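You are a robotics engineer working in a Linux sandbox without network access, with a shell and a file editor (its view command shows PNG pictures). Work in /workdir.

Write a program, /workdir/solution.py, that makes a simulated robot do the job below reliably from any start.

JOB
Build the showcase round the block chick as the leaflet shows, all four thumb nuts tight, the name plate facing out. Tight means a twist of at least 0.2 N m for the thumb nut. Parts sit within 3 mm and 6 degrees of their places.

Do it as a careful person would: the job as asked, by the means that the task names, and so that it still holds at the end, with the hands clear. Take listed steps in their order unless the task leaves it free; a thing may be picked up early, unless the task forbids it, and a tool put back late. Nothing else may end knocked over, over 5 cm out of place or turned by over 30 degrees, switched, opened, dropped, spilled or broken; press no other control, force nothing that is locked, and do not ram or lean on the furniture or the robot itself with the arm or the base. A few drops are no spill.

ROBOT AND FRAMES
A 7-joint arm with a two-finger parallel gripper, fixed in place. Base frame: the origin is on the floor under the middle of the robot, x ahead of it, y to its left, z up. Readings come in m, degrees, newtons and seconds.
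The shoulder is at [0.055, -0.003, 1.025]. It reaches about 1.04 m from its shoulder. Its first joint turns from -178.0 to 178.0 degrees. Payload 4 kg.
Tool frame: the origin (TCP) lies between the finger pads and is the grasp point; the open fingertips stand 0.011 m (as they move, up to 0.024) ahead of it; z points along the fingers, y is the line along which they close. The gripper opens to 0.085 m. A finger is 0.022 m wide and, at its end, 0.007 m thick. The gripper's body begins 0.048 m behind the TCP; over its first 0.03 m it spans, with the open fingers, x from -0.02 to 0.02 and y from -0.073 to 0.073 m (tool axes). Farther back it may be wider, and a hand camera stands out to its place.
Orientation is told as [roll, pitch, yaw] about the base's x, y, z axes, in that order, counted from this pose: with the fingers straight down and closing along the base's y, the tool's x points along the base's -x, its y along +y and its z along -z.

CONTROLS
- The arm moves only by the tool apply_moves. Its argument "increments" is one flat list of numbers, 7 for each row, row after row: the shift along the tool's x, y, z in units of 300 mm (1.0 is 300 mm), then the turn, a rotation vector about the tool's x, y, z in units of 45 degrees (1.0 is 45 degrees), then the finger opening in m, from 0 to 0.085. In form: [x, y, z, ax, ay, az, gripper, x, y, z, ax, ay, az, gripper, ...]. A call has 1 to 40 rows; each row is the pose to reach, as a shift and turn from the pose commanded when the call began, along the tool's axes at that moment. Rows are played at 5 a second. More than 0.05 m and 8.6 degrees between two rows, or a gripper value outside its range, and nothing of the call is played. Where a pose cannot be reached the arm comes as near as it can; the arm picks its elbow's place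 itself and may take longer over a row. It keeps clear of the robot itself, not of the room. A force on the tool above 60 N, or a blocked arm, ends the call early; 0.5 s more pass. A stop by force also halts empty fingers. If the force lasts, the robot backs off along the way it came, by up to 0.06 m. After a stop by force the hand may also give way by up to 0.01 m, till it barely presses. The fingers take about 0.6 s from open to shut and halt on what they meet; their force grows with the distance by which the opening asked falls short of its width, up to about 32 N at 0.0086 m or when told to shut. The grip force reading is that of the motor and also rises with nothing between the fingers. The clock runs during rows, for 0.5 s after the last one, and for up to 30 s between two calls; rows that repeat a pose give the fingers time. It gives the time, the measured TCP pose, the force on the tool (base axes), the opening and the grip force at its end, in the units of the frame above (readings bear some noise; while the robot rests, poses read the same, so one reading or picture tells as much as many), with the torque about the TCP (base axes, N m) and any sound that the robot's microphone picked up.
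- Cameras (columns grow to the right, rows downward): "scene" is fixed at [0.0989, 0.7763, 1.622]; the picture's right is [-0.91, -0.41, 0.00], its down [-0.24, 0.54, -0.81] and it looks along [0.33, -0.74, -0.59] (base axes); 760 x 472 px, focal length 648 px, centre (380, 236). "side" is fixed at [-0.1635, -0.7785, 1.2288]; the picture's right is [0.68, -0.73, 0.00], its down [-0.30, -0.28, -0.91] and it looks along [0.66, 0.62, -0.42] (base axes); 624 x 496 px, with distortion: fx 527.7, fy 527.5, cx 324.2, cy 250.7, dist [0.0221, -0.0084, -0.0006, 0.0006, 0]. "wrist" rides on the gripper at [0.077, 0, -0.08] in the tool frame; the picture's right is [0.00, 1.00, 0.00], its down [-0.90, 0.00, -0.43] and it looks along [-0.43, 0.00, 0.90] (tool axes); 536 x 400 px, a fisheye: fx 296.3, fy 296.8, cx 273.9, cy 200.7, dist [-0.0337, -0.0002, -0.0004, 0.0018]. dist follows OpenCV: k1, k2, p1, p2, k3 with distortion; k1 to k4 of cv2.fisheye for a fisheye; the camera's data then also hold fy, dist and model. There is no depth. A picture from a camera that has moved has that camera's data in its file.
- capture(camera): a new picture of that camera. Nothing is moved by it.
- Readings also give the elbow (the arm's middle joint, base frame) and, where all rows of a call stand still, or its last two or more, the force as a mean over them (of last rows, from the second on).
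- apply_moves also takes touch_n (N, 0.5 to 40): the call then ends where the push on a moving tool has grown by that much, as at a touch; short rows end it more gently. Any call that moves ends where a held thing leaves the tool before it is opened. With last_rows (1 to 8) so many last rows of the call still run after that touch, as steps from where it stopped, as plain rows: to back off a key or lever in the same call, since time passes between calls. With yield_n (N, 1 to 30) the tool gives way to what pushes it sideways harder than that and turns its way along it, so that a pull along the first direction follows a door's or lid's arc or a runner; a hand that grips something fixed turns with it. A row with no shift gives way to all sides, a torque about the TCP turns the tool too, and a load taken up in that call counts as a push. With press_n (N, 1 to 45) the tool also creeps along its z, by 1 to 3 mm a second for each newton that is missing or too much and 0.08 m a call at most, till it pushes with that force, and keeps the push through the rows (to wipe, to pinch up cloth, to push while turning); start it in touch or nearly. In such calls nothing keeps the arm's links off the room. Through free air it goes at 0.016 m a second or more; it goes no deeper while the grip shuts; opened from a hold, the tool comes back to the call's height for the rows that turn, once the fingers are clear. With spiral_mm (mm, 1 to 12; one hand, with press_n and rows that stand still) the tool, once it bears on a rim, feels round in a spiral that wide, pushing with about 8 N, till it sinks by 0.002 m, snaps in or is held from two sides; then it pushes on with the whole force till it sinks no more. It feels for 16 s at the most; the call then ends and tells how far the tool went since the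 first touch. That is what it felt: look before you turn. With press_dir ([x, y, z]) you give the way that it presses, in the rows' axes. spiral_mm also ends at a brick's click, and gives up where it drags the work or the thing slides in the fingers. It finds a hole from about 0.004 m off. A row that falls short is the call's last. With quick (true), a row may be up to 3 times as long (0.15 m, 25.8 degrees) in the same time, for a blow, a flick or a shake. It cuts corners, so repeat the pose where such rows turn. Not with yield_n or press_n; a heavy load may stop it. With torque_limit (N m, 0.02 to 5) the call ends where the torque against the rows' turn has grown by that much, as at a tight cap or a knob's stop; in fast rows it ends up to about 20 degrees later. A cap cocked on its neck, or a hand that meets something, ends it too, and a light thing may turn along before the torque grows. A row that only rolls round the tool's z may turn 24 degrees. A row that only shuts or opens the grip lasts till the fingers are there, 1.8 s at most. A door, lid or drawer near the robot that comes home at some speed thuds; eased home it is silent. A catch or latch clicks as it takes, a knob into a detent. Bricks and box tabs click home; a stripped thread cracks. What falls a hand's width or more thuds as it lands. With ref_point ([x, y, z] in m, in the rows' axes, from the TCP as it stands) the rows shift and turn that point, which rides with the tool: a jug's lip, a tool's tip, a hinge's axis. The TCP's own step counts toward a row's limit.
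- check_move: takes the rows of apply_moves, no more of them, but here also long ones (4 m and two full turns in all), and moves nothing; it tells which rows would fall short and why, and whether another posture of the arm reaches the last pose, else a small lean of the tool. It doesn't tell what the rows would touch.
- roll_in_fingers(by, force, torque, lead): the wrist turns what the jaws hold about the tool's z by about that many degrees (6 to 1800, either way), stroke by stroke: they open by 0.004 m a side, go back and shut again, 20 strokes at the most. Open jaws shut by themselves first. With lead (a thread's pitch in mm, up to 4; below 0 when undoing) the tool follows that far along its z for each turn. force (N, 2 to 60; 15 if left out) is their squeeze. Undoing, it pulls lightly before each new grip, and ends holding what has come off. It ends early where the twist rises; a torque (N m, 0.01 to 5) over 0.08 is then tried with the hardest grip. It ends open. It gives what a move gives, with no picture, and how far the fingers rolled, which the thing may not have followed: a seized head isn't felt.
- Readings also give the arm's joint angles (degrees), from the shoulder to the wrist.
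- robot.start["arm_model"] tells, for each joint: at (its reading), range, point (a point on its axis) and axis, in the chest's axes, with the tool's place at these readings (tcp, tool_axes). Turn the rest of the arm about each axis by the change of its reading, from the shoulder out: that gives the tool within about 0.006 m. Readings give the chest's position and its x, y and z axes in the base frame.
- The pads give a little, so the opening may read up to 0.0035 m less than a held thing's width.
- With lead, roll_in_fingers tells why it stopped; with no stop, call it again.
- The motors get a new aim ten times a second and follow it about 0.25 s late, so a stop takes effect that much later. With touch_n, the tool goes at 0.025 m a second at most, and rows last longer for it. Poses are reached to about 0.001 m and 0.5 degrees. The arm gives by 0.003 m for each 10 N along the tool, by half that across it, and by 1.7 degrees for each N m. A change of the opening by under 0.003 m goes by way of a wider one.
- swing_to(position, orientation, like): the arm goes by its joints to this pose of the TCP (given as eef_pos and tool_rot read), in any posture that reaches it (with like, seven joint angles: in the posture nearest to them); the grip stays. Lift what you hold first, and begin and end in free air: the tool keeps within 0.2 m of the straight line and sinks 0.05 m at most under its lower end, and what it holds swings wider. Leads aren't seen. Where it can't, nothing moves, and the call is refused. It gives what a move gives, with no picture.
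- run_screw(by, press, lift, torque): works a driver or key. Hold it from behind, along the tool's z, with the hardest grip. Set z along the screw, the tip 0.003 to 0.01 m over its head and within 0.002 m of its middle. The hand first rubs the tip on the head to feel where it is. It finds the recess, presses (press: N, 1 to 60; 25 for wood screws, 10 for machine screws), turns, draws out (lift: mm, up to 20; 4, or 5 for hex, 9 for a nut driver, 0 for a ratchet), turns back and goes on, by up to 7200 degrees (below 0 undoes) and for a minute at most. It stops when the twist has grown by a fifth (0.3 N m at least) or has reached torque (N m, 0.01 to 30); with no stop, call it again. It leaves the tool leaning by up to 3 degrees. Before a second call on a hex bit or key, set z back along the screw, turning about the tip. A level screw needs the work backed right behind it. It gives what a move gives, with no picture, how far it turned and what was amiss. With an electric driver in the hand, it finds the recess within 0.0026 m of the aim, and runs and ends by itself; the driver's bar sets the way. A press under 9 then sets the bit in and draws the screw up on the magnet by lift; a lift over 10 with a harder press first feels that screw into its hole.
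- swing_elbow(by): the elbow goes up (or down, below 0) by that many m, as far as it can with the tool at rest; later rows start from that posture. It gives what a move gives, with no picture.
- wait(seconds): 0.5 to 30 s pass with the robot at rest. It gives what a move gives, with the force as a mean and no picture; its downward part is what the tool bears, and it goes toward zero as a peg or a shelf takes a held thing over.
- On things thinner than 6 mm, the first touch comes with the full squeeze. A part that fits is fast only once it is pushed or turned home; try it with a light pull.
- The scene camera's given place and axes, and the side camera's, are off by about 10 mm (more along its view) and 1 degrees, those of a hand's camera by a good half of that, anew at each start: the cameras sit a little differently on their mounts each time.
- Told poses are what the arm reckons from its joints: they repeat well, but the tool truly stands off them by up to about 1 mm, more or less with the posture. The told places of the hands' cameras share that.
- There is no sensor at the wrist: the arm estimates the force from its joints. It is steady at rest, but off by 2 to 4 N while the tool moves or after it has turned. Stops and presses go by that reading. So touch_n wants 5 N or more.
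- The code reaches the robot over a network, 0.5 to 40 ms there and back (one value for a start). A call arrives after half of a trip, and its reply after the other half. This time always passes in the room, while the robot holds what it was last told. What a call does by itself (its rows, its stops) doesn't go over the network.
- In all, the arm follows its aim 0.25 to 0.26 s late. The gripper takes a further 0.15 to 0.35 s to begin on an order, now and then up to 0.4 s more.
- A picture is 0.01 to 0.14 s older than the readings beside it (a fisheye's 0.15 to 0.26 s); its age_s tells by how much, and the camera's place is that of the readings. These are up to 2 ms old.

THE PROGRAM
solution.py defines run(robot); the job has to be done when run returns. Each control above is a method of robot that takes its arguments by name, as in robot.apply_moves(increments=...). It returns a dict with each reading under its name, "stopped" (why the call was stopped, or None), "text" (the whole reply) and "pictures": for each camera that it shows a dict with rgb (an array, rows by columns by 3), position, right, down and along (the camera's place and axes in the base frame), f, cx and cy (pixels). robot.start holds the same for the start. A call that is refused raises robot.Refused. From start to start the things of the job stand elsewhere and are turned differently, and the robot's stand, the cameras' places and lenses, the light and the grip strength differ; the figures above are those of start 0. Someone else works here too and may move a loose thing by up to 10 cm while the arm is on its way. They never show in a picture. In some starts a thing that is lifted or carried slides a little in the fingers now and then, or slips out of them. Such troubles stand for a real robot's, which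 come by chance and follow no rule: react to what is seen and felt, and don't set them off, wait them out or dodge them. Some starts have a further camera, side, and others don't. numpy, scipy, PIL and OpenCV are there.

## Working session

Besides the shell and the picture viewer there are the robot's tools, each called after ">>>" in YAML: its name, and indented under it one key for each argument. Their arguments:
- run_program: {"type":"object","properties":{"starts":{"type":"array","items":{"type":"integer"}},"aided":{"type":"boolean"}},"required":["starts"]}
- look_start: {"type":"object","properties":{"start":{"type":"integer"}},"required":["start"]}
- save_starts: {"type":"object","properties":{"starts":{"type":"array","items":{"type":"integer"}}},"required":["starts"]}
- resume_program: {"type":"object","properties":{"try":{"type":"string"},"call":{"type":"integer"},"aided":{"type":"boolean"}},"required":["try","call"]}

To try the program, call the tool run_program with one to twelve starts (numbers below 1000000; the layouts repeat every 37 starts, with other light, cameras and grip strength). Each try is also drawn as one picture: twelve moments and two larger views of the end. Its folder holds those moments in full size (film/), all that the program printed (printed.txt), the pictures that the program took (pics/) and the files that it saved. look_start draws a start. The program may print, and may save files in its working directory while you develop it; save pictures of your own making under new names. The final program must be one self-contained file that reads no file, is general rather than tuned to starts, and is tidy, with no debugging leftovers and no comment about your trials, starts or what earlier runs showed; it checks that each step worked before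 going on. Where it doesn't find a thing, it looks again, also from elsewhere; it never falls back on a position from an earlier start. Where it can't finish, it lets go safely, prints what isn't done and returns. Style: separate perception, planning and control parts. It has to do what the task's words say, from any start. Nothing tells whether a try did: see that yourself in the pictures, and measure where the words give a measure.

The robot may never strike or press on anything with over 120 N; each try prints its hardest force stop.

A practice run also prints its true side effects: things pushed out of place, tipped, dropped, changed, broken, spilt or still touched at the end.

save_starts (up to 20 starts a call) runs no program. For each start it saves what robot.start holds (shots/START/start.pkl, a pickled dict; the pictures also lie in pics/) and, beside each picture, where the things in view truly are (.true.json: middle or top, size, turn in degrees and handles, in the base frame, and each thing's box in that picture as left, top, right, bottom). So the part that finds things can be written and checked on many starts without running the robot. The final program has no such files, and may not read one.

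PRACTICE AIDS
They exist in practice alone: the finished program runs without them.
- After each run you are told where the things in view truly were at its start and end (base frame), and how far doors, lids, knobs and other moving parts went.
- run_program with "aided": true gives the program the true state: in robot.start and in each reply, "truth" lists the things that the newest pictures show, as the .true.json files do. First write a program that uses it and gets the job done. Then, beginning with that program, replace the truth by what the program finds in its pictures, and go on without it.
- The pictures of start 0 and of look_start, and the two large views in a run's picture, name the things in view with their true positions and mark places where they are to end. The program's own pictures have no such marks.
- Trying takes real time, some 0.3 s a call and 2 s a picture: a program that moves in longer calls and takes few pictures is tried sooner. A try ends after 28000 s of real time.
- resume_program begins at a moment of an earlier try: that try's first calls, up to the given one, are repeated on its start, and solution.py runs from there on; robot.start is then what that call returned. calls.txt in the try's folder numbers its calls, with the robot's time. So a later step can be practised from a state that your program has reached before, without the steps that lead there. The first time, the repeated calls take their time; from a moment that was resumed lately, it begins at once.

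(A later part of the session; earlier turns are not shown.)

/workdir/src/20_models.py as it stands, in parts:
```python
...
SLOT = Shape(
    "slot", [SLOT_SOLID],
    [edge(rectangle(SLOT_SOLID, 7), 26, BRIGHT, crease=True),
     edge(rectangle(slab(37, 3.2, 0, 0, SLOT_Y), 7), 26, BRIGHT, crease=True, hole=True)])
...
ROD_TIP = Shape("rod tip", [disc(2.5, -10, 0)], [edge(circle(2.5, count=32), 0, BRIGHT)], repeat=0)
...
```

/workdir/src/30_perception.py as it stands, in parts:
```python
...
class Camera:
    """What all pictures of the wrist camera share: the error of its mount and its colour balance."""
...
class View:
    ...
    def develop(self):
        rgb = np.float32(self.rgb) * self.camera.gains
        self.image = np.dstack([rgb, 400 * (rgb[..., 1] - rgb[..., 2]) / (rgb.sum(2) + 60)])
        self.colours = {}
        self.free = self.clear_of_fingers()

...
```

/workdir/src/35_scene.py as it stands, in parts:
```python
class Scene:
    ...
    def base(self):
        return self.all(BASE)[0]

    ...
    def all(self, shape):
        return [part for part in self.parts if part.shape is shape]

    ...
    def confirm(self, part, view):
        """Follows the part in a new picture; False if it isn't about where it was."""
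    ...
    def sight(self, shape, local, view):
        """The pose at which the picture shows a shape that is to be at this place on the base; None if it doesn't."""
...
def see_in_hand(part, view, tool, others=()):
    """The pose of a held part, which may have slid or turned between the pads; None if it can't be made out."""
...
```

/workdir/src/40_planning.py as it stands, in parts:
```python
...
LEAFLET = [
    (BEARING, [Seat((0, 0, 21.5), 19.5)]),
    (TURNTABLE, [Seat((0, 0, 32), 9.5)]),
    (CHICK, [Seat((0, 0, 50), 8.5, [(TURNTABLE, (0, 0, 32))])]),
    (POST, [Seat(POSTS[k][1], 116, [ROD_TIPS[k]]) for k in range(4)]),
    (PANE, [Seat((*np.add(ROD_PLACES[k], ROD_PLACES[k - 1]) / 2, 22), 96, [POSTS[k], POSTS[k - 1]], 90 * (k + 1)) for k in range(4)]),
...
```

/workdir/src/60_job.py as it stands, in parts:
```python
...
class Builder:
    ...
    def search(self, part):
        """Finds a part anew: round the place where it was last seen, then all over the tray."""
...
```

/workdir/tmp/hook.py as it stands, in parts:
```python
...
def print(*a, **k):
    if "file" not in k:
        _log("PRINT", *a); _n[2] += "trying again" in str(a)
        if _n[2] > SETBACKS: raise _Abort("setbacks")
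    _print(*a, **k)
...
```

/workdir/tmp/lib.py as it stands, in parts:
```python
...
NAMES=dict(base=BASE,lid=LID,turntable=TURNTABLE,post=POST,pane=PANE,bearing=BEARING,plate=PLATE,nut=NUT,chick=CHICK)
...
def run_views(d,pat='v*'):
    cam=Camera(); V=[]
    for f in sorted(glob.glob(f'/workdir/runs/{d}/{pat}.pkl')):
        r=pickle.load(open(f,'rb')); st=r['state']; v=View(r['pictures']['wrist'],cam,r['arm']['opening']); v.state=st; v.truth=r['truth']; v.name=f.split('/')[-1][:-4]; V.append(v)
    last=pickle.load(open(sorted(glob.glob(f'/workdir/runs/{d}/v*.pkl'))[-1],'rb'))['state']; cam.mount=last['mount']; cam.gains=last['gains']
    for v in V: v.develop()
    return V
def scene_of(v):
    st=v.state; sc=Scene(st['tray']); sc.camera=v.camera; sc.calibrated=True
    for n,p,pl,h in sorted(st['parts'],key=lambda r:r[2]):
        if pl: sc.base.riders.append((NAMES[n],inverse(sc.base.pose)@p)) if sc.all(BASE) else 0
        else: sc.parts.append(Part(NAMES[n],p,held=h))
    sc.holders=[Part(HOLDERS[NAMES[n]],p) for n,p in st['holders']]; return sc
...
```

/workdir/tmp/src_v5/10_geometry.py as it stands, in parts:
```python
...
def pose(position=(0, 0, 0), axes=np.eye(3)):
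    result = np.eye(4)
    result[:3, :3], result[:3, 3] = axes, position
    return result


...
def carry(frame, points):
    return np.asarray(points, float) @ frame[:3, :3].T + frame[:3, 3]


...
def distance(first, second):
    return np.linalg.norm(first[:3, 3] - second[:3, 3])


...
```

```bash
cd /workdir; cat src/40_planning.py; cat src/10_geometry.py
```

```text
# ======================================================================== planning

SHOULDER = np.array([0.06, 0.0, 1.0248])
UPPER_ARM, FOREARM, WRIST_TO_TCP = 0.4208, 0.3145, 0.3095
NEAREST, FARTHEST = 0.255, 0.729  # the wrist's distance from the shoulder
DOWN = about("y", 180)
STAND_OFF = 0.06
HEADROOM = 0.015
LEAFLET_FOOT, LEAFLET_SLOPE = 0.185, 60  # the space behind the tray in which the leaflet may stand
LEANS = (0, 10, -10, 20, -20, 30, -30, 40, -40)
ALL_ROUND, SQUARE = range(0, 360, 15), range(0, 360, 90)
STEEPEST = 76  # the most that the hand tilts
NOTHING = np.zeros((0, 3))
PAD = np.array([(x, 0, z) for x in np.arange(-10.5, 11) for z in np.arange(-35.5, 0)]) * MM  # each square mm, from the tip


def tool_pose(position, heading, lean=0):
    """The hand points down, with its camera opposite to the heading; it leans away from the camera's side."""
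    return upright(position, heading) @ DOWN @ about("y", lean)


def wrist_of(tool):
    return backed(tool, WRIST_TO_TCP)[:3, 3] - SHOULDER


def azimuth_of(tool):
    x, y, _ = wrist_of(tool)
    return np.degrees(np.arctan2(y, x))


def roll_of(tool):
    """About the angle that the last joint has at this pose."""
    return wrap(yaw_of(tool) - azimuth_of(tool) + 180)


def pointing(tool):
    """The way that the fingers point, in axes of the forearm with the elbow up: x runs along it, z is over it."""
    wrist = wrist_of(tool)
    span = np.linalg.norm(wrist)
    dip = np.arccos((span ** 2 + FOREARM ** 2 - UPPER_ARM ** 2) / (2 * span * FOREARM)) - np.arcsin(wrist[2] / span)
    return tool[:3, 2] @ (about("z", azimuth_of(tool)) @ about("y", np.degrees(dip)))[:3, :3]


def in_reach(tool):
    return NEAREST < np.linalg.norm(wrist_of(tool)) < FARTHEST and pointing(tool)[0] > np.cos(np.radians(114))


def reaching(tool, pivot):
    """The pose, tilted about a point of the tool frame as far as it takes to bring a far wrist into reach."""
    tilted = tool
    for _ in range(6):
        excess = np.linalg.norm(wrist_of(tilted)) - FARTHEST
        if excess < 0:
            break
        frame = upright(carry(tool, pivot), azimuth_of(tilted))
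        tilted = frame @ about("y", -min(2.5, np.degrees((excess + 0.3 * MM) / WRIST_TO_TCP))) @ inverse(frame) @ tilted
    return tilted


def stand_off(tool):
    return reaching(backed(tool, STAND_OFF), np.zeros(3))


def viewpoint(target, heading, lean, height):
    """A pose in reach from which the camera looks at the target, or as near to it as can be."""
    for pull in np.arange(0, 0.4, 0.01):
        tool = tool_pose(target, heading, lean)
        sight = tool[:3, :3] @ CAMERA_AXIS
        tool = shifted(tool, sight * height / sight[2] - tool[:3, :3] @ CAMERA_PLACE)
        outward = (target - SHOULDER) * (1, 1, 0) / np.linalg.norm((target - SHOULDER)[:2])
        tool = shifted(tool, pull * outward * (1 if wrist_of(tool) @ outward < 0.45 else -1))
        excess = roll_of(tool) - np.clip(roll_of(tool), -155, 155)
        if in_reach(tool) and wrist_of(tool) @ outward > NEAREST and abs(excess) < 5:
            break
        heading -= excess
    return tool


def steps(start, goal, length=0.045, angle=8.0):
    count = int(np.ceil(max(distance(start, goal) / length, np.linalg.norm(turn_between(start, goal)) / angle, 1e-6)))
    return [blend(start, goal, (k + 1) / count) for k in range(count)]


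def swung(frame, angle, centre):
    """The pose turned about the vertical through a point."""
    return upright(centre, angle) @ shifted(frame, -centre)


class Grip:
    """How a shape may be held: the width between the pads, and the choices, the best first, of the fingertips' height
    over its underside, the hand's heading, its lean about the closing line, and its offset sideways (mm, degrees).
    area: how many square mm of a pad ought to bear on it when it is picked up after a fall."""

    def __init__(self, shape, width, tips, headings, leans=LEANS, offsets=(0,), area=440):
        self.shape, self.width, self.headings, self.area = shape, width * MM, headings, area
        self.released = min(WIDEST, self.width + 12 * MM)
        self.styles = sorted(
            ((1 if shape in (PANE, PLATE) else 8) * rank + 0.04 * abs(lean) + 0.15 * abs(offset) + 0.15 * (18 - play),
             min(WIDEST, self.width + play * MM), height * MM, lean, offset * MM)
            for rank, height in enumerate(tips) for lean in leans for offset in offsets for play in (18, 9))

    def grasp(self, heading, tips, lean, offset):
        """The tool's pose in the part's frame."""
        depth = np.clip((self.shape.height - tips) / 2, 8 * MM, 18 * MM)
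        height = tips + FINGER_HALF_WIDTH * abs(np.sin(np.radians(lean))) + depth * np.cos(np.radians(lean))
        return backed(about("z", heading) @ tool_pose((offset, 0, height), 0, lean), tip_lead(self.width) - depth)


GRIPS = {grip.shape: grip for grip in (
    Grip(BASE, 8, [25], SQUARE, (0,)),
    Grip(BEARING, 41, [2.5, 8.2], ALL_ROUND, offsets=(0, 5, -5)),
    Grip(TURNTABLE, 45.5, [8.2], ALL_ROUND, LEANS[:7]),
    Grip(CHICK, 24.5, [35.5], (90, 270), area=300),
    Grip(POST, 22, [66], SQUARE),
    Grip(PANE, 4, [67, 52], (0, 180), LEANS[:5]),
    Grip(LID, 33, [15], SQUARE, (0, 10, 20)),
    Grip(NUT, 26.4, [3, 8.2], ALL_ROUND, offsets=(0, 4, -4, 7, -7), area=60),
    Grip(PLATE, 72, [11, 17], (90,), range(0, -31, -5), (0, -4, -7), area=80))}


class Seat:
    """A part's place on the base (mm, degrees), how far over it the part begins to enter, and the things that guide it."""

    def __init__(self, place, depth, guides=(), yaw=0):
        self.local, self.depth = upright(np.array(place) * MM, yaw), depth * MM
        self.guides = [(shape, pose(np.array(at) * MM)) for shape, at in guides]


ROD_TIPS = [(ROD_TIP, (x, y, ROD_TOP)) for x, y in ROD_PLACES]
POSTS = [(POST, (x, y, 18)) for x, y in ROD_PLACES]
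LEAFLET = [
    (BEARING, [Seat((0, 0, 21.5), 19.5)]),
    (TURNTABLE, [Seat((0, 0, 32), 9.5)]),
    (CHICK, [Seat((0, 0, 50), 8.5, [(TURNTABLE, (0, 0, 32))])]),
    (POST, [Seat(POSTS[k][1], 116, [ROD_TIPS[k]]) for k in range(4)]),
    (PANE, [Seat((*np.add(ROD_PLACES[k], ROD_PLACES[k - 1]) / 2, 22), 96, [POSTS[k], POSTS[k - 1]], 90 * (k + 1)) for k in range(4)]),
    (LID, [Seat((0, 0, 118), 16, ROD_TIPS)]),
    (NUT, [Seat((*ROD_PLACES[k], 132), 1.7, [ROD_TIPS[k]]) for k in range(4)]),
    (PLATE, [Seat((0, SLOT_Y, 18), 8, [(SLOT, (0, 0, 0))])])]


class Room:
    """Where the hand can be among the given things."""

    def __init__(self, scene, things):
        self.scene = scene
        self.points = np.vstack([carry(thing.pose, thing.shape.skin) for thing in things if not thing.held])
        self.ceiling = max(self.points[:, 2].max(), scene.tray.position[2] + ROD_TOP * MM) + HEADROOM
        self.costs, self.patches = {}, {}

    def over(self, tool, load=NOTHING):
        """The pose, raised till the hand and its load (points in the tool frame) pass over everything."""
        lowest = carry(tool, np.vstack([hand_corners(0, 0).reshape(-1, 3), load]))[:, 2].min()
        return reaching(raised(tool, max(0, self.ceiling - lowest)), foot_of(load))

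    def near(self, position):
        cell = tuple(np.round(position[:2] / 0.04))
        if cell not in self.patches:
            self.patches[cell] = self.points[np.linalg.norm(self.points[:, :2] - np.multiply(cell, 0.04), axis=1) < 0.21]
        return self.patches[cell]

    def crowding(self, tool, opening, width):
        """0 with ample room round the hand; infinite where it would touch something."""
        corners = carry(tool, hand_corners(opening, width))
        heights = (corners[..., 2] - self.scene.ground(corners)).min(1)
        if heights.min() < MM:
            return np.inf
        points = self.near(backed(tool, 0.1)[:3, 3])
        points = carry(inverse(tool), points[points[:, 2] > corners[..., 2].min() - MM])
        points[:, 1] = abs(points[:, 1])
        points = points[(abs(points[:, 0] - 0.025) < 0.095) & (points[:, 1] < 0.09) & (points[:, 2] < 0.031)]
        gaps = []
        for bounds in hand_boxes(opening, width):
            gaps.append(np.sqrt(np.sum((points - np.clip(points, bounds[::2], bounds[1::2])) ** 2, 1).min(initial=1)))
            if gaps[-1] < (MM if len(gaps) <= 2 else 2 * MM):
                return np.inf
        fingers, body = min(gaps[:2]), min(*gaps[2:], *heights[2:])
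        _, behind, height = carry(inverse(self.scene.tray.pose), corners[3:].reshape(-1, 3)).T
        intrusion = np.max(behind - LEAFLET_FOOT - height / np.tan(np.radians(LEAFLET_SLOPE)))
        return 4 * (ramp(fingers, 7 * MM, MM) ** 2 + ramp(body, 16 * MM, 2 * MM) ** 2 + (max(0, intrusion + 0.01) / 0.03) ** 2)

    def cost(self, tool, opening, width, load, rise=0.025):
        """The cost of taking or leaving a load at this pose, which it has to move straight to from a height of rise."""
        key = (np.round(tool, 5) + 0.0).tobytes(), opening
        if key not in self.costs:
            cost = self.crowding(tool, opening, width) if in_reach(tool) else np.inf
            if cost < np.inf:
                entry = reaching(raised(tool, rise), foot_of(load))
                cost += 1.5 * np.linalg.norm(turn_between(tool, entry)) + ramp(abs(roll_of(tool)), 145, 180)
                cost += 2 * ramp(pointing(tool)[2], -0.2, 0.1)  # the wrist may flip where it is straight
                cost += 0 if all(map(in_reach, (entry, stand_off(tool), self.over(tool, load)))) else np.inf
            self.costs[key] = cost
        return self.costs[key]

    def route(self, start, roll, goal, load):
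        """Rows up from the start, across over everything, and down to the goal; roll is the last joint's angle."""
        if np.linalg.norm(goal[:2, 3] - start[:2, 3]) < 5 * MM and np.linalg.norm(turn_between(start, goal)) < 5:
            return steps(start, goal, 0.02)
        first, last = self.over(start, load), self.over(goal, load)
        turn = roll_of(goal) - roll + wrap(azimuth_of(goal) - azimuth_of(start))
        turn += wrap(yaw_of(goal) - yaw_of(start) - turn)
        unturned = swung(last, -turn, last[:3, 3])
        angle = np.hypot(turn, np.linalg.norm(turn_between(first, unturned)))
        count = int(max(distance(first, last) / 0.044, angle / 8)) + 1
        across = [blend(first, unturned, (k + 1) / count) for k in range(count)]
        across = [self.over(swung(tool, turn * (k + 1) / count, tool[:3, 3]), load) for k, tool in enumerate(across)]
        up = steps(start, first) + [first] if distance(start, first) > MM else []
        return up + across + ([last] + steps(last, goal) if distance(last, goal) > MM else [])

    def free_spots(self, part, yaw=0, length=0, count=3):
        """Places on the mat where the part has room all round; a long one is to stretch that far along the yaw."""
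        u, v = np.meshgrid(*(np.arange(-half + 45, half - 44, 15) * MM for half in TRAY_HALF))
        spots = carry(self.scene.tray.pose, np.stack([u.ravel(), v.ravel(), 0 * u.ravel()], 1))
        line = np.linspace(-0.5, 0.5, 9)[:, None] * length * about("z", yaw)[:2, 0]
        room = cKDTree(self.points[:, :2]).query(spots[:, None, :2] + line)[0].min(1)
        room -= part.shape.solids[0, 3] if length else part.shape.radius
        worth = np.minimum(room, 0.05) - 0.05 * np.linalg.norm(spots - part.position, axis=1)
        chosen, apart = [], 0.07 if length or part.shape is POST else 0
        for k in np.argsort(-worth):
            if len(chosen) < count and room[k] > 0.01 and all(np.linalg.norm(spots[k] - spot) > apart for spot in chosen):
                chosen += [spots[k]] * bool(in_reach(tool_pose(spots[k] + 0.03 * UP, 0)))
        return chosen


def load_of(shape, grasp):
    """The corners of a held shape, in the tool frame."""
    return carry(inverse(grasp), shape.corners)


def foot_of(load):
    """The middle of the load's farthest end, in the tool frame."""
    return load[load[:, 2] > load[:, 2].mean()].mean(0) if len(load) else np.zeros(3)


def footing(scene, part):
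    """The pose by which a part is grasped: a flat round one is taken as lying on the ground, square to the tray."""
    if part.shape in (NUT, BEARING) and not part.fallen:
        return upright([*part.middle[:2], scene.ground(part.middle)], yaw_of(scene.tray.pose))
    return part.pose


@lru_cache
def turns_of(shape):
    """The turns about its upright axis that leave a part the same."""
    return np.array([about("z", angle) for angle in range(0, 360, 360 if shape is PLATE else shape.repeat or 15)])


def is_level(tool):
    """Whether the line along which the fingers close is about level."""
    return abs(tool[..., 2, 1]) < np.sin(np.radians(8))


def tilt_price(tool):
    tilt = tilt_of(tool @ DOWN)
    return 0.02 * tilt + 4 * ramp(tilt, 40, STEEPEST) ** 2 if tilt <= STEEPEST else np.inf


def best_placing(room, grip, grasp, targets, roll):
    """Of the targets, rows (pose, rise), the cheapest to leave the part at: its cost, its number and the turn."""
    load, best = load_of(grip.shape, grasp), (np.inf, None, None)
    for number, (place, rise) in enumerate(targets):
        turns = turns_of(grip.shape)
        for turn in turns[is_level(place @ turns @ grasp)] if grip.shape is NUT else turns:
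            tool = place @ turn @ grasp
            cost = tilt_price(tool) + abs(roll_of(tool) - roll) / 300
            if cost < best[0]:
                cost += room.cost(tool, grip.released, grip.width, load, rise)
            if grip.shape is NUT and rise:
                cost += abs(roll_of(tool) - 140) / 100
            if grip.shape is PLATE and rise:
                cost += max(room.crowding(raised(tool, beside_lid), grip.width, grip.width) for beside_lid in (0.07, 0.08))
            if cost < best[0]:
                best = cost, number, turn
    return best


def best_grasp(room, part, targets, roll, plain=False):
    """The cheapest way to take the part to one of the targets: its cost, the grasp and the opening."""
    grip, place, best = GRIPS[part.shape], footing(room.scene, part), (np.inf, None, None)
    for price, opening, tips, lean, offset in grip.styles:
        if price >= best[0] or (plain and (lean or tips > grip.styles[0][2])):
            continue
        options, unturned = [], grip.grasp(0, tips, lean, offset)
        for heading in grip.headings:
            grasp = about("z", heading) @ unturned
            cost = room.cost(place @ grasp, opening, grip.width, load_of(part.shape, grasp))
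            if cost < best[0]:
                roll_there = roll_of(place @ grasp)
                cost += price + abs(roll_there - roll) / 300 + tilt_price(place @ grasp)
                options.append((cost, roll_there, grasp))
        for cost, roll_there, grasp in sorted(options, key=lambda option: option[0])[:3]:
            if cost < best[0]:
                cost += best_placing(room, grip, grasp, targets, roll_there)[0]
                best = min(best, (cost, grasp, opening), key=lambda option: option[0])
    return best


def pinch(grip, heading, figures, steepest):
    """A way to take a fallen part, from five figures between -1 and 1: where the fingers cross its outline,
    their lean, how far askew to its faces they come, how deep they go, and how wide they open.

    Gives the price, the tool's pose in the part's frame before and after the part has come round to the pads, and the opening.
    """
    shape, lead = grip.shape, tip_lead(grip.width)
    lean, askew = figures[1:3] * (steepest, 60 * shape.clear)
    depth = np.interp(figures[3], (-1, 0, 1), (0.006, 0.014, 0.034))
    play = np.interp(figures[4], (-1, 0, 1), (0.005, 0.013, 0.03))
    if shape in (POST, PANE):
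        half = shape.solids[0, 1]
        along = figures[0] * (half + 0.05)
        crossing = tool_pose((np.clip(along, -half, half), 0, shape.height - max(0, abs(along) - half)), 0, lean)
    else:
        crossing = tool_pose(shape.solids[0, 4:6].mean() * UP, 0, lean) @ pose((figures[0] * 0.012, 0, -0.008))
    crossing = about("z", heading) @ crossing
    slant = np.radians(askew)
    before = crossing @ about("x", askew) @ pose((0, depth * np.tan(slant) / 2, depth - lead))
    after = backed(crossing, lead - depth * (1 + 1 / np.cos(slant)) / 2)
    area = min(np.sum(inside(shape.solids, carry(after, PAD + (0, side * (grip.width / 2 - 0.7 * MM), lead)))) for side in (-1, 1))
    price = 7 * ramp(area / grip.area, 1, 0.23) ** 2 + 0.1 * abs(askew) if area > 0.23 * grip.area else np.inf
    return price, before, after, min(WIDEST, grip.width / np.cos(slant) + depth * abs(np.tan(slant)) + play)


def best_pinch(scene, part, targets, steepest):
    """The cheapest way found to take a fallen part to one of the targets, with a lean of at most steepest; None if there is none.

    Gives the pose that the part is taken to have, the grasps before and after it has come round, and the opening.
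    """
    shape, grip = part.shape, GRIPS[part.shape]
    room, itself, everything = (Room(scene, things) for things in (scene.without(part), [part], scene.things))
    ends = [(0, part.pose)] + [(3, turned_over(shape, part.pose))] * (shape in (POST, PANE))
    headings = [heading for heading in ALL_ROUND if is_level(part.pose @ about("z", heading))] if shape is NUT else SQUARE
    places = [(*end, heading) for end in ends for heading in headings]

    def costs(price, place, heading, figures):
        more, before, after, opening = pinch(grip, heading, figures, steepest)
        tool = place @ before
        yield price + more + tilt_price(tool) + 4 * ramp(abs(roll_of(tool)), 110, 170)
        yield sum(6 for tried in part.pinches if distance(tool, tried) < 0.025 and tool[:3, 2] @ tried[:3, 2] > 0.95)
        yield itself.crowding(tool, opening, opening if shape.clear else grip.width + 4 * MM)
        yield room.cost(tool, opening, grip.width, load_of(shape, before))
        yield from (0.3 * everything.crowding(raised(stand_off(tool), rise), opening, opening) for rise in (0, 0.03, 0.06))
        yield best_placing(room, grip, after, targets, roll_of(tool))[0]

    best = []
    for trial in range(24000):
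        if best and trial > 20000:
            _, k, figures = best[RANDOM.integers(len(best))]
            figures = np.clip(figures + RANDOM.normal(size=5) * 0.2 * RANDOM.random(), -1, 1)
        else:
            k, figures = RANDOM.integers(len(places)), RANDOM.uniform(-1, 1, 5)
        total, bound = 0, best[-1][0] if len(best) == 8 else np.inf
        if all((total := total + cost) < bound for cost in costs(*places[k], figures)):
            best = sorted([*best, (total, k, figures)], key=lambda option: option[0])[:8]
    if not best:
        return None
    _, k, figures = best[0]
    return places[k][1], *pinch(grip, places[k][2], figures, steepest)[1:]


def spot_targets(room, part):
    """Free places at which a part can stand."""
    yaws = yaw_of(room.scene.tray.pose) + np.arange(0, part.shape.repeat or 1, 45)
    length = 2 * part.shape.radius * (part.shape is PANE)
    return [(upright(spot, yaw), 0) for yaw in yaws for spot in room.free_spots(part, yaw, length)]


def lying_targets(room, part):
    """Free places at which a post can lie along the tray, or a nut stand on its edge with room for the hand on both sides."""
    shape, grip, yaw = part.shape, GRIPS[part.shape], yaw_of(room.scene.tray.pose)
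    lying = pose(shape.solids[0, 1] * UP) @ about("y", 90) @ pose(-shape.height / 2 * UP)
    count, step = (3, 180) if shape is POST else (20, 30)
    spots = room.free_spots(part, yaw, shape.height, count)
    places = [upright(spot, yaw + turn) @ lying for spot in spots for turn in range(0, 360, step)]
    if shape is NUT:
        ways = [[backed(tool_pose(8 * MM * UP, heading, sign * lean), 0.02) for heading, sign in ((0, -1), (180, 1))] for lean in (45, 135)]
        costs = [sum(min(room.cost(place @ grasp, grip.released, grip.width, NOTHING) for grasp in grasps) for grasps in ways)
                 + 4 * distance(place, part.pose) for place in places]
        places = [places[k] for k in np.argsort(costs)[:6] if costs[k] < np.inf]
    return [(place, 0) for place in places]


def way_to_top(place, start, goal):
    """Tool poses by which slack fingers get from one grasp of a standing pane to another: first up, then along its top."""
    lead = tip_lead(GRIPS[PANE].width)
    first, last = (inverse(place) @ backed(tool, -lead) for tool in (start, goal))
    corner = pose((np.clip(first[0, 3], -0.04, 0.04), 0, last[2, 3]), first[:3, :3])
    return [backed(place @ tips, lead) for tips in steps(first, corner, 0.012) + steps(corner, last, 0.012, 6)]


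def finished_case(base):
    return [Part(BASE, base)] + [Part(shape, base @ seat.local) for shape, seats in LEAFLET[3:7] for seat in seats]


def gap_to_base(base, thing):
    """How far a thing stays from the outline of the base at this pose."""
    points, outline = carry(inverse(base) @ thing.pose, thing.shape.skin)[:, :2], BASE.solids[0]
    return np.min(np.max(np.maximum(outline[0:4:2] - points, points - outline[1:4:2]), 1))


def best_base_place(scene):
    """Where to slide the base, by 4 cm at most, so that all rods are in reach and the hand can get at the name plate.

    Gives the pose and the small parts that lie in the way.
    """
    base, plate, options = scene.base, scene.all(PLATE)[0], []
    gaps = {thing: gap_to_base(base.pose, thing) for thing in scene.without(base)}
    gaps = {thing: min(gap - MM, 14 * MM) for thing, gap in gaps.items() if gap < 0.06}
    for length, angle in [(0, 0)] + [(length, angle) for length in (20, 29, 38) for angle in range(0, 360, 20)]:
        place = shifted(base.pose, carry(about("z", yaw_of(scene.tray.pose) + angle), [length * MM, 0, 0]))
        in_the_way = [thing for thing, gap in gaps.items() if gap_to_base(place, thing) < gap]
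        if all(thing.shape in (NUT, BEARING, CHICK) for thing in in_the_way):
            span = max(np.linalg.norm(wrist_of(tool_pose(carry(place, np.array([x, y, 165]) * MM), 0))) for x, y in ROD_PLACES)
            cost = 1.5 * len(in_the_way) + (0.5 + length / 60) * (length > 0) + (max(0, span - 0.69) / 0.016) ** 2
            options.append((cost, place, in_the_way))
    slot, best = dict(LEAFLET)[PLATE][0], (np.inf, base.pose, [])
    for cost, place, in_the_way in sorted(options, key=lambda option: option[0]):
        if cost + 3.3 < best[0]:
            room = Room(scene, [scene.tray, *scene.holders, *finished_case(place)])
            cost += min(50, best_grasp(room, plate, [(place @ slot.local, slot.depth)], 0)[0])
            best = min(best, (cost, place, in_the_way), key=lambda option: option[0])
    return best[1:]
"""Builds the showcase round the block chick.

Sections: geometry, models of the parts and the hand, perception, planning, control, and the job.
Poses are 4 x 4 matrices in the base frame, in metres; angles are in degrees.
"""
from contextlib import suppress
from functools import lru_cache
from itertools import chain

import cv2
import numpy as np
from scipy.ndimage import gaussian_filter
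from scipy.spatial import cKDTree
from scipy.spatial.transform import Rotation

MM = 0.001
UP = np.array([0.0, 0.0, 1.0])
RANDOM = np.random.default_rng(0)


# ======================================================================== geometry

def pose(position=(0, 0, 0), axes=np.eye(3)):
    result = np.eye(4)
    result[:3, :3], result[:3, 3] = axes, position
    return result


def about(axis, angle):
    """The turn about the x, y or z axis, as a pose."""
    first, second = {"x": (1, 2), "y": (2, 0), "z": (0, 1)}[axis]
    cos, sin, result = np.cos(np.radians(angle)), np.sin(np.radians(angle)), np.eye(4)
    result[[first, first, second, second], [first, second, first, second]] = cos, -sin, sin, cos
    return result


def inverse(frame):
    return pose(-frame[:3, :3].T @ frame[:3, 3], frame[:3, :3].T)


def carry(frame, points):
    return np.asarray(points, float) @ frame[:3, :3].T + frame[:3, 3]


def shifted(frame, by):
    return pose(frame[:3, 3] + by, frame[:3, :3])


def raised(frame, by):
    return shifted(frame, by * UP)


def backed(frame, by):
    return shifted(frame, -by * frame[:3, 2])


def yaw_of(frame):
    """The turn about the vertical, taken from the y axis, which a lean about that axis leaves alone."""
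    return np.degrees(np.arctan2(-frame[0, 1], frame[1, 1]))


def tilt_of(frame):
    return np.degrees(np.arccos(np.clip(frame[2, 2], -1, 1)))


def upright(position, yaw=0.0):
    return pose(position) @ about("z", yaw)


def distance(first, second):
    return np.linalg.norm(first[:3, 3] - second[:3, 3])


def turn_between(first, second):
    """The rotation vector that takes the first pose to the second, in the axes of the first."""
    return Rotation.from_matrix(first[:3, :3].T @ second[:3, :3]).as_rotvec(degrees=True)


def blend(first, second, share):
    turn = Rotation.from_rotvec(share * turn_between(first, second), degrees=True).as_matrix()
    return pose(first[:3, 3] + share * (second[:3, 3] - first[:3, 3]), first[:3, :3] @ turn)


def pivoted(frame, turn, point):
    """The pose, turned in its own axes about a point of its own frame."""
    return frame @ pose(point) @ turn @ pose(-np.asarray(point))


def wrap(angle):
    return (angle + 180) % 360 - 180


def ramp(value, zero, one):
    return np.clip((value - zero) / (one - zero), 0, 1)
```

```bash
cd /workdir; export OMP_NUM_THREADS=1; cat > tmp/e1.py <<'E'
exec(open('tmp/lib.py').read())
import re,collections
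if len(sys.argv)>2: exec(sys.argv[2])
BY={s.name:s for s in (*NAMES.values(),ROD_TIP,SLOT)}
R=collections.defaultdict(list)
def expose(v,target):
    import copy
    w=copy.copy(v); w.camera=Camera(); w.camera.mount=v.camera.mount; k=v.camera.gains/np.float32(target)
    w.rgb=np.clip(v.rgb*k,0,255).astype(np.uint8); w.camera.gains=np.float32(target); w.develop(); return w
ONLY=globals().get('ONLY')
for d in sys.argv[1].split(','):
    V={int(v.name[1:4]):v for v in run_views(d)}
    for line in open(f'runs/{d}/log.txt'):
        m=re.search(r' v(\d+) (confirm|hand|sight) (name plate|rod tip|\w+)',line)
        if not m or int(m[1]) not in V or 'False' in line or 'NONE' in line: continue
        v,kind,sh=V[int(m[1])],m[2],BY[m[3]]
        if ONLY and sh.name not in ONLY: continue
        out=[]
        for w in (v,expose(v,(0.70,0.74,0.80)),expose(v,(0.72,0.82,0.92)),expose(v,(0.86,0.78,0.72))):
            sc=scene_of(v); tool=v.state['tool']; L=[]; _f=fit
            def fit(parts,*a,**k): _f(parts,*a,**k); L.append(parts[0])
            if kind=='confirm':
                p=min(sc.all(sh),key=lambda p:np.linalg.norm(p.middle-carry(tool,(0,0,.06)))); ok=sc.confirm(p,w); r=p.pose if ok else None
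            elif kind=='hand':
                p=[p for p in sc.parts if p.held][0]; r=see_in_hand(p,w,tool)
            else:
                sc.confirm(sc.base,w)
                C=[s.local for h,S in LEAFLET for s in S if h is sh]+[l for h,S in LEAFLET for s in S for g,l in s.guides if g is sh]
                local=min(C,key=lambda l:np.linalg.norm((sc.base.pose@l)[:2,3]-tool[:2,3])); r=sc.sight(sh,local,w)
            fit=_f
            out.append((r,next((p.quality for p in L if p.pose is r),max(p.quality for p in L))))
        R[kind,sh.name].append([q for r,q in out]+[np.nan if r is None or out[0][0] is None else distance(r,out[0][0])*1000 for r,q in out])
for k,a in sorted(R.items()):
    a=np.array(a); print('%-22s n%3d'%(' '.join(k),len(a)),'qmin',a[:,:4].min(0),'qmed',np.median(a[:,:4],0),'fail',np.isnan(a[:,4:]).sum(0),'dmed',np.nanmedian(a[:,5:],0),'dmax',np.nanmax(a[:,5:],0))
E
(time python3 tmp/e1.py 019_start38,019_start42,019_start51) > tmp/o1.txt 2>&1 & (python3 tmp/e1.py 019_start52,019_start57,019_start70) > tmp/o2.txt 2>&1; wait; cat tmp/o1.txt tmp/o2.txt
```

```text
confirm base           n115 qmin [0.42 0.42 0.44 0.41] qmed [0.79 0.79 0.79 0.78] fail [0 0 0 1] dmed [0.05 0.03 0.02] dmax [0.37 0.23 0.48]
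confirm bearing        n  3 qmin [0.98 0.64 0.91 0.81] qmed [0.98 0.97 0.98 0.98] fail [0 0 0 0] dmed [0.05 0.02 0.04] dmax [0.28 0.11 0.13]
confirm chick          n  3 qmin [0.72 0.68 0.72 0.62] qmed [0.75 0.74 0.79 0.72] fail [0 0 0 0] dmed [0.11 0.04 0.05] dmax [0.15 0.07 0.09]
confirm lid            n  3 qmin [0.87 0.87 0.9  0.87] qmed [0.95 0.96 0.96 0.96] fail [0 0 0 0] dmed [0.01 0.01 0.01] dmax [0.01 0.03 0.01]
confirm name plate     n  3 qmin [1. 1. 1. 1.] qmed [1. 1. 1. 1.] fail [0 0 0 0] dmed [0.03 0.02 0.02] dmax [0.05 0.06 0.03]
confirm nut            n 15 qmin [0.67 0.69 0.74 0.55] qmed [0.92 0.92 0.92 0.92] fail [0 0 0 0] dmed [0.05 0.04 0.03] dmax [0.23 3.81 1.78]
confirm pane           n 12 qmin [0.83 0.77 0.83 0.79] qmed [1.   0.85 0.97 0.95] fail [0 0 0 0] dmed [0.14 0.02 0.05] dmax [0.24 0.06 0.14]
confirm post           n 12 qmin [0.77 0.77 0.75 0.62] qmed [0.97 0.93 0.96 0.94] fail [0 0 0 0] dmed [0.02 0.01 0.02] dmax [0.17 0.11 1.83]
confirm turntable      n  3 qmin [0.77 0.77 0.77 0.76] qmed [0.87 0.91 0.9  0.88] fail [0 0 0 0] dmed [0.18 0.14 0.02] dmax [0.45 0.39 0.07]
hand bearing           n  3 qmin [0.77 0.85 0.92 0.67] qmed [0.92 0.98 0.94 0.75] fail [0 0 0 0] dmed [1.42 0.02 0.21] dmax [1.49 1.37 2.56]
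hand chick             n  3 qmin [0.75 0.8  0.78 0.71] qmed [0.75 0.85 0.8  0.72] fail [0 0 0 0] dmed [0.09 0.12 0.06] dmax [0.81 0.72 0.13]
hand lid               n 13 qmin [0.73 0.75 0.75 0.73] qmed [0.94 0.95 0.94 0.95] fail [0 0 0 0] dmed [0.06 0.04 0.01] dmax [0.15 0.13 0.02]
hand name plate        n  3 qmin [0.91 0.94 0.92 0.89] qmed [0.96 0.96 0.98 0.98] fail [0 0 0 0] dmed [0.03 0.04 0.02] dmax [0.05 0.05 0.02]
hand nut               n 14 qmin [0.48 0.48 0.48 0.45] qmed [0.94 0.91 0.91 0.92] fail [0 0 0 0] dmed [0.02 0.02 0.02] dmax [0.13 0.14 0.06]
hand pane              n 36 qmin [0.69 0.7  0.71 0.71] qmed [0.95 0.95 0.95 0.94] fail [0 0 0 0] dmed [0.06 0.02 0.04] dmax [11.3  34.3  34.45]
hand post              n 40 qmin [0.68 0.68 0.68 0.68] qmed [0.86 0.87 0.86 0.86] fail [0 0 0 0] dmed [0.02 0.01 0.02] dmax [0.12 0.07 0.12]
hand turntable         n  3 qmin [0.86 0.86 0.86 0.86] qmed [0.9  0.9  0.9  0.88] fail [0 0 0 0] dmed [0.03 0.04 0.03] dmax [0.24 0.2  0.03]
sight bearing          n  3 qmin [0.95 0.85 0.9  0.88] qmed [0.98 0.85 0.92 0.88] fail [0 0 0 0] dmed [0.12 0.03 0.12] dmax [0.19 0.11 0.18]
sight chick            n  3 qmin [0.6  0.66 0.67 0.62] qmed [0.62 0.66 0.69 0.63] fail [0 0 0 0] dmed [0.08 0.08 0.09] dmax [0.32 0.13 0.24]
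sight lid              n  3 qmin [0.79 0.8  0.81 0.79] qmed [0.82 0.82 0.82 0.82] fail [0 0 0 0] dmed [0.01 0.05 0.02] dmax [0.02 0.07 0.14]
sight name plate       n  3 qmin [0.8 0.8 0.8 0.8] qmed [0.89 0.89 0.87 0.89] fail [0 0 0 0] dmed [0.03 0.04 0.08] dmax [0.09 0.04 0.26]
sight nut              n 12 qmin [0.84 0.81 0.81 0.82] qmed [0.89 0.9  0.89 0.9 ] fail [0 0 0 0] dmed [0.09 0.09 0.06] dmax [0.32 0.26 0.14]
sight pane             n 12 qmin [0.75 0.72 0.75 0.75] qmed [1. 1. 1. 1.] fail [0 0 0 0] dmed [0.12 0.02 0.03] dmax [0.55 0.25 0.25]
sight post             n 35 qmin [0.57 0.57 0.57 0.57] qmed [0.76 0.76 0.74 0.74] fail [1 1 1 1] dmed [0.06 0.03 0.05] dmax [2.36 2.29 2.28]
sight rod tip          n 38 qmin [0.44 0.43 0.44 0.46] qmed [0.94 0.94 0.94 0.94] fail [9 9 9 9] dmed [0.02 0.02 0.01] dmax [0.39 0.39 0.33]
sight slot             n  3 qmin [0.69 0.73 0.71 0.69] qmed [0.9  0.9  0.85 0.85] fail [0 0 0 0] dmed [0.06 0.05 0.09] dmax [0.07 0.09 0.58]
sight turntable        n  6 qmin [0.92 0.94 0.94 0.92] qmed [1.   0.99 1.   1.  ] fail [0 0 0 0] dmed [0.11 0.08 0.01] dmax [0.17 0.16 0.11]

real	2m26.425s
user	2m21.354s
sys	0m1.047s
confirm base           n111 qmin [0.41 0.43 0.41 0.39] qmed [0.82 0.81 0.82 0.8 ] fail [1 1 1 1] dmed [0.06 0.04 0.03] dmax [0.48 0.31 1.09]
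confirm bearing        n  3 qmin [0.98 0.7  0.83 0.75] qmed [1.   0.8  0.94 0.81] fail [0 0 0 0] dmed [0.2  0.06 0.18] dmax [0.24 0.1  0.2 ]
confirm chick          n  4 qmin [0.58 0.67 0.67 0.6 ] qmed [0.74 0.75 0.75 0.74] fail [0 0 0 0] dmed [0.06 0.13 0.03] dmax [0.42 0.44 0.06]
confirm lid            n  3 qmin [0.63 0.63 0.63 0.61] qmed [0.67 0.69 0.71 0.67] fail [0 0 0 0] dmed [0.03 0.02 0.01] dmax [0.03 0.07 0.03]
confirm name plate     n  3 qmin [1. 1. 1. 1.] qmed [1. 1. 1. 1.] fail [0 0 0 0] dmed [0.02 0.03 0.02] dmax [0.02 0.03 0.03]
confirm nut            n 17 qmin [0.67 0.59 0.74 0.63] qmed [0.9  0.92 0.89 0.89] fail [0 0 0 0] dmed [0.03 0.03 0.03] dmax [0.14 0.14 0.1 ]
confirm pane           n 14 qmin [0.71 0.58 0.67 0.52] qmed [0.99 0.82 0.94 0.88] fail [0 0 0 1] dmed [0.13 0.03 0.04] dmax [2.51 0.2  0.33]
confirm post           n 12 qmin [0.83 0.82 0.83 0.83] qmed [0.97 0.9  0.95 0.94] fail [0 0 0 0] dmed [0.06 0.03 0.05] dmax [0.11 0.11 0.09]
confirm turntable      n  3 qmin [0.82 0.81 0.82 0.81] qmed [0.85 0.86 0.85 0.84] fail [0 0 0 0] dmed [0.04 0.02 0.01] dmax [0.07 0.04 0.01]
hand bearing           n  3 qmin [0.96 0.89 1.   0.91] qmed [0.98 1.   1.   0.98] fail [0 0 0 0] dmed [0.13 0.06 0.11] dmax [1.55 1.27 1.68]
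hand chick             n  4 qmin [0.7  0.77 0.69 0.72] qmed [0.79 0.79 0.78 0.8 ] fail [0 0 0 0] dmed [0.04 0.07 0.06] dmax [2.17 0.12 0.41]
hand lid               n  6 qmin [0.72 0.81 0.8  0.71] qmed [0.83 0.93 0.91 0.82] fail [0 0 0 0] dmed [0.04 0.07 0.03] dmax [0.12 0.13 0.09]
hand name plate        n  3 qmin [0.9  0.94 0.88 0.94] qmed [0.94 0.94 0.89 0.94] fail [0 0 0 0] dmed [0.02 0.03 0.02] dmax [0.07 0.18 0.11]
hand nut               n 16 qmin [0.85 0.88 0.84 0.81] qmed [0.94 0.94 0.94 0.94] fail [0 0 0 0] dmed [0.02 0.02 0.02] dmax [0.24 0.08 0.05]
hand pane              n 36 qmin [0.74 0.75 0.76 0.75] qmed [0.94 0.93 0.93 0.93] fail [0 0 0 0] dmed [0.07 0.02 0.05] dmax [14.46 32.86 14.45]
hand post              n 42 qmin [0.64 0.64 0.65 0.65] qmed [0.88 0.87 0.89 0.89] fail [0 0 0 0] dmed [0.05 0.03 0.04] dmax [0.67 0.36 0.58]
hand turntable         n  3 qmin [0.85 0.86 0.86 0.86] qmed [0.86 0.88 0.86 0.88] fail [0 0 0 0] dmed [0.1  0.06 0.05] dmax [0.6  0.07 0.45]
sight bearing          n  3 qmin [0.92 0.68 0.74 0.69] qmed [0.93 0.71 0.8  0.74] fail [0 0 0 0] dmed [0.1  0.13 0.13] dmax [0.2  0.16 0.15]
sight chick            n  3 qmin [0.54 0.66 0.64 0.51] qmed [0.67 0.67 0.65 0.7 ] fail [0 0 0 0] dmed [0.47 0.05 0.08] dmax [0.95 0.96 1.28]
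sight lid              n  3 qmin [0.79 0.79 0.77 0.8 ] qmed [0.81 0.84 0.84 0.81] fail [0 0 0 0] dmed [0.09 0.05 0.05] dmax [0.21 0.19 0.05]
sight name plate       n  3 qmin [0.85 0.85 0.85 0.85] qmed [0.89 0.87 0.89 0.91] fail [0 0 0 0] dmed [0.05 0.08 0.05] dmax [0.08 0.12 0.13]
sight nut              n 12 qmin [0.79 0.76 0.78 0.82] qmed [0.88 0.86 0.86 0.87] fail [0 0 0 0] dmed [0.07 0.06 0.08] dmax [0.56 0.45 0.31]
sight pane             n 12 qmin [0.81 0.81 0.81 0.81] qmed [1. 1. 1. 1.] fail [0 0 0 0] dmed [0.13 0.02 0.04] dmax [0.33 0.29 0.32]
sight post             n 35 qmin [0.7  0.57 0.59 0.58] qmed [0.89 0.85 0.88 0.88] fail [1 5 1 3] dmed [0.07 0.04 0.04] dmax [0.54 0.5  0.52]
sight rod tip          n 34 qmin [0.65 0.65 0.65 0.65] qmed [0.97 0.97 0.97 0.94] fail [5 5 5 5] dmed [0.02 0.01 0.03] dmax [0.24 0.15 0.11]
sight slot             n  3 qmin [0.83 0.83 0.83 0.85] qmed [0.9  0.85 0.85 0.9 ] fail [0 0 0 0] dmed [0.52 0.51 0.02] dmax [0.56 0.53 0.04]
sight turntable        n  6 qmin [0.95 0.94 0.94 0.95] qmed [0.96 0.97 0.96 0.96] fail [0 0 0 0] dmed [0.06 0.08 0.02] dmax [0.2  0.16 0.08]
```

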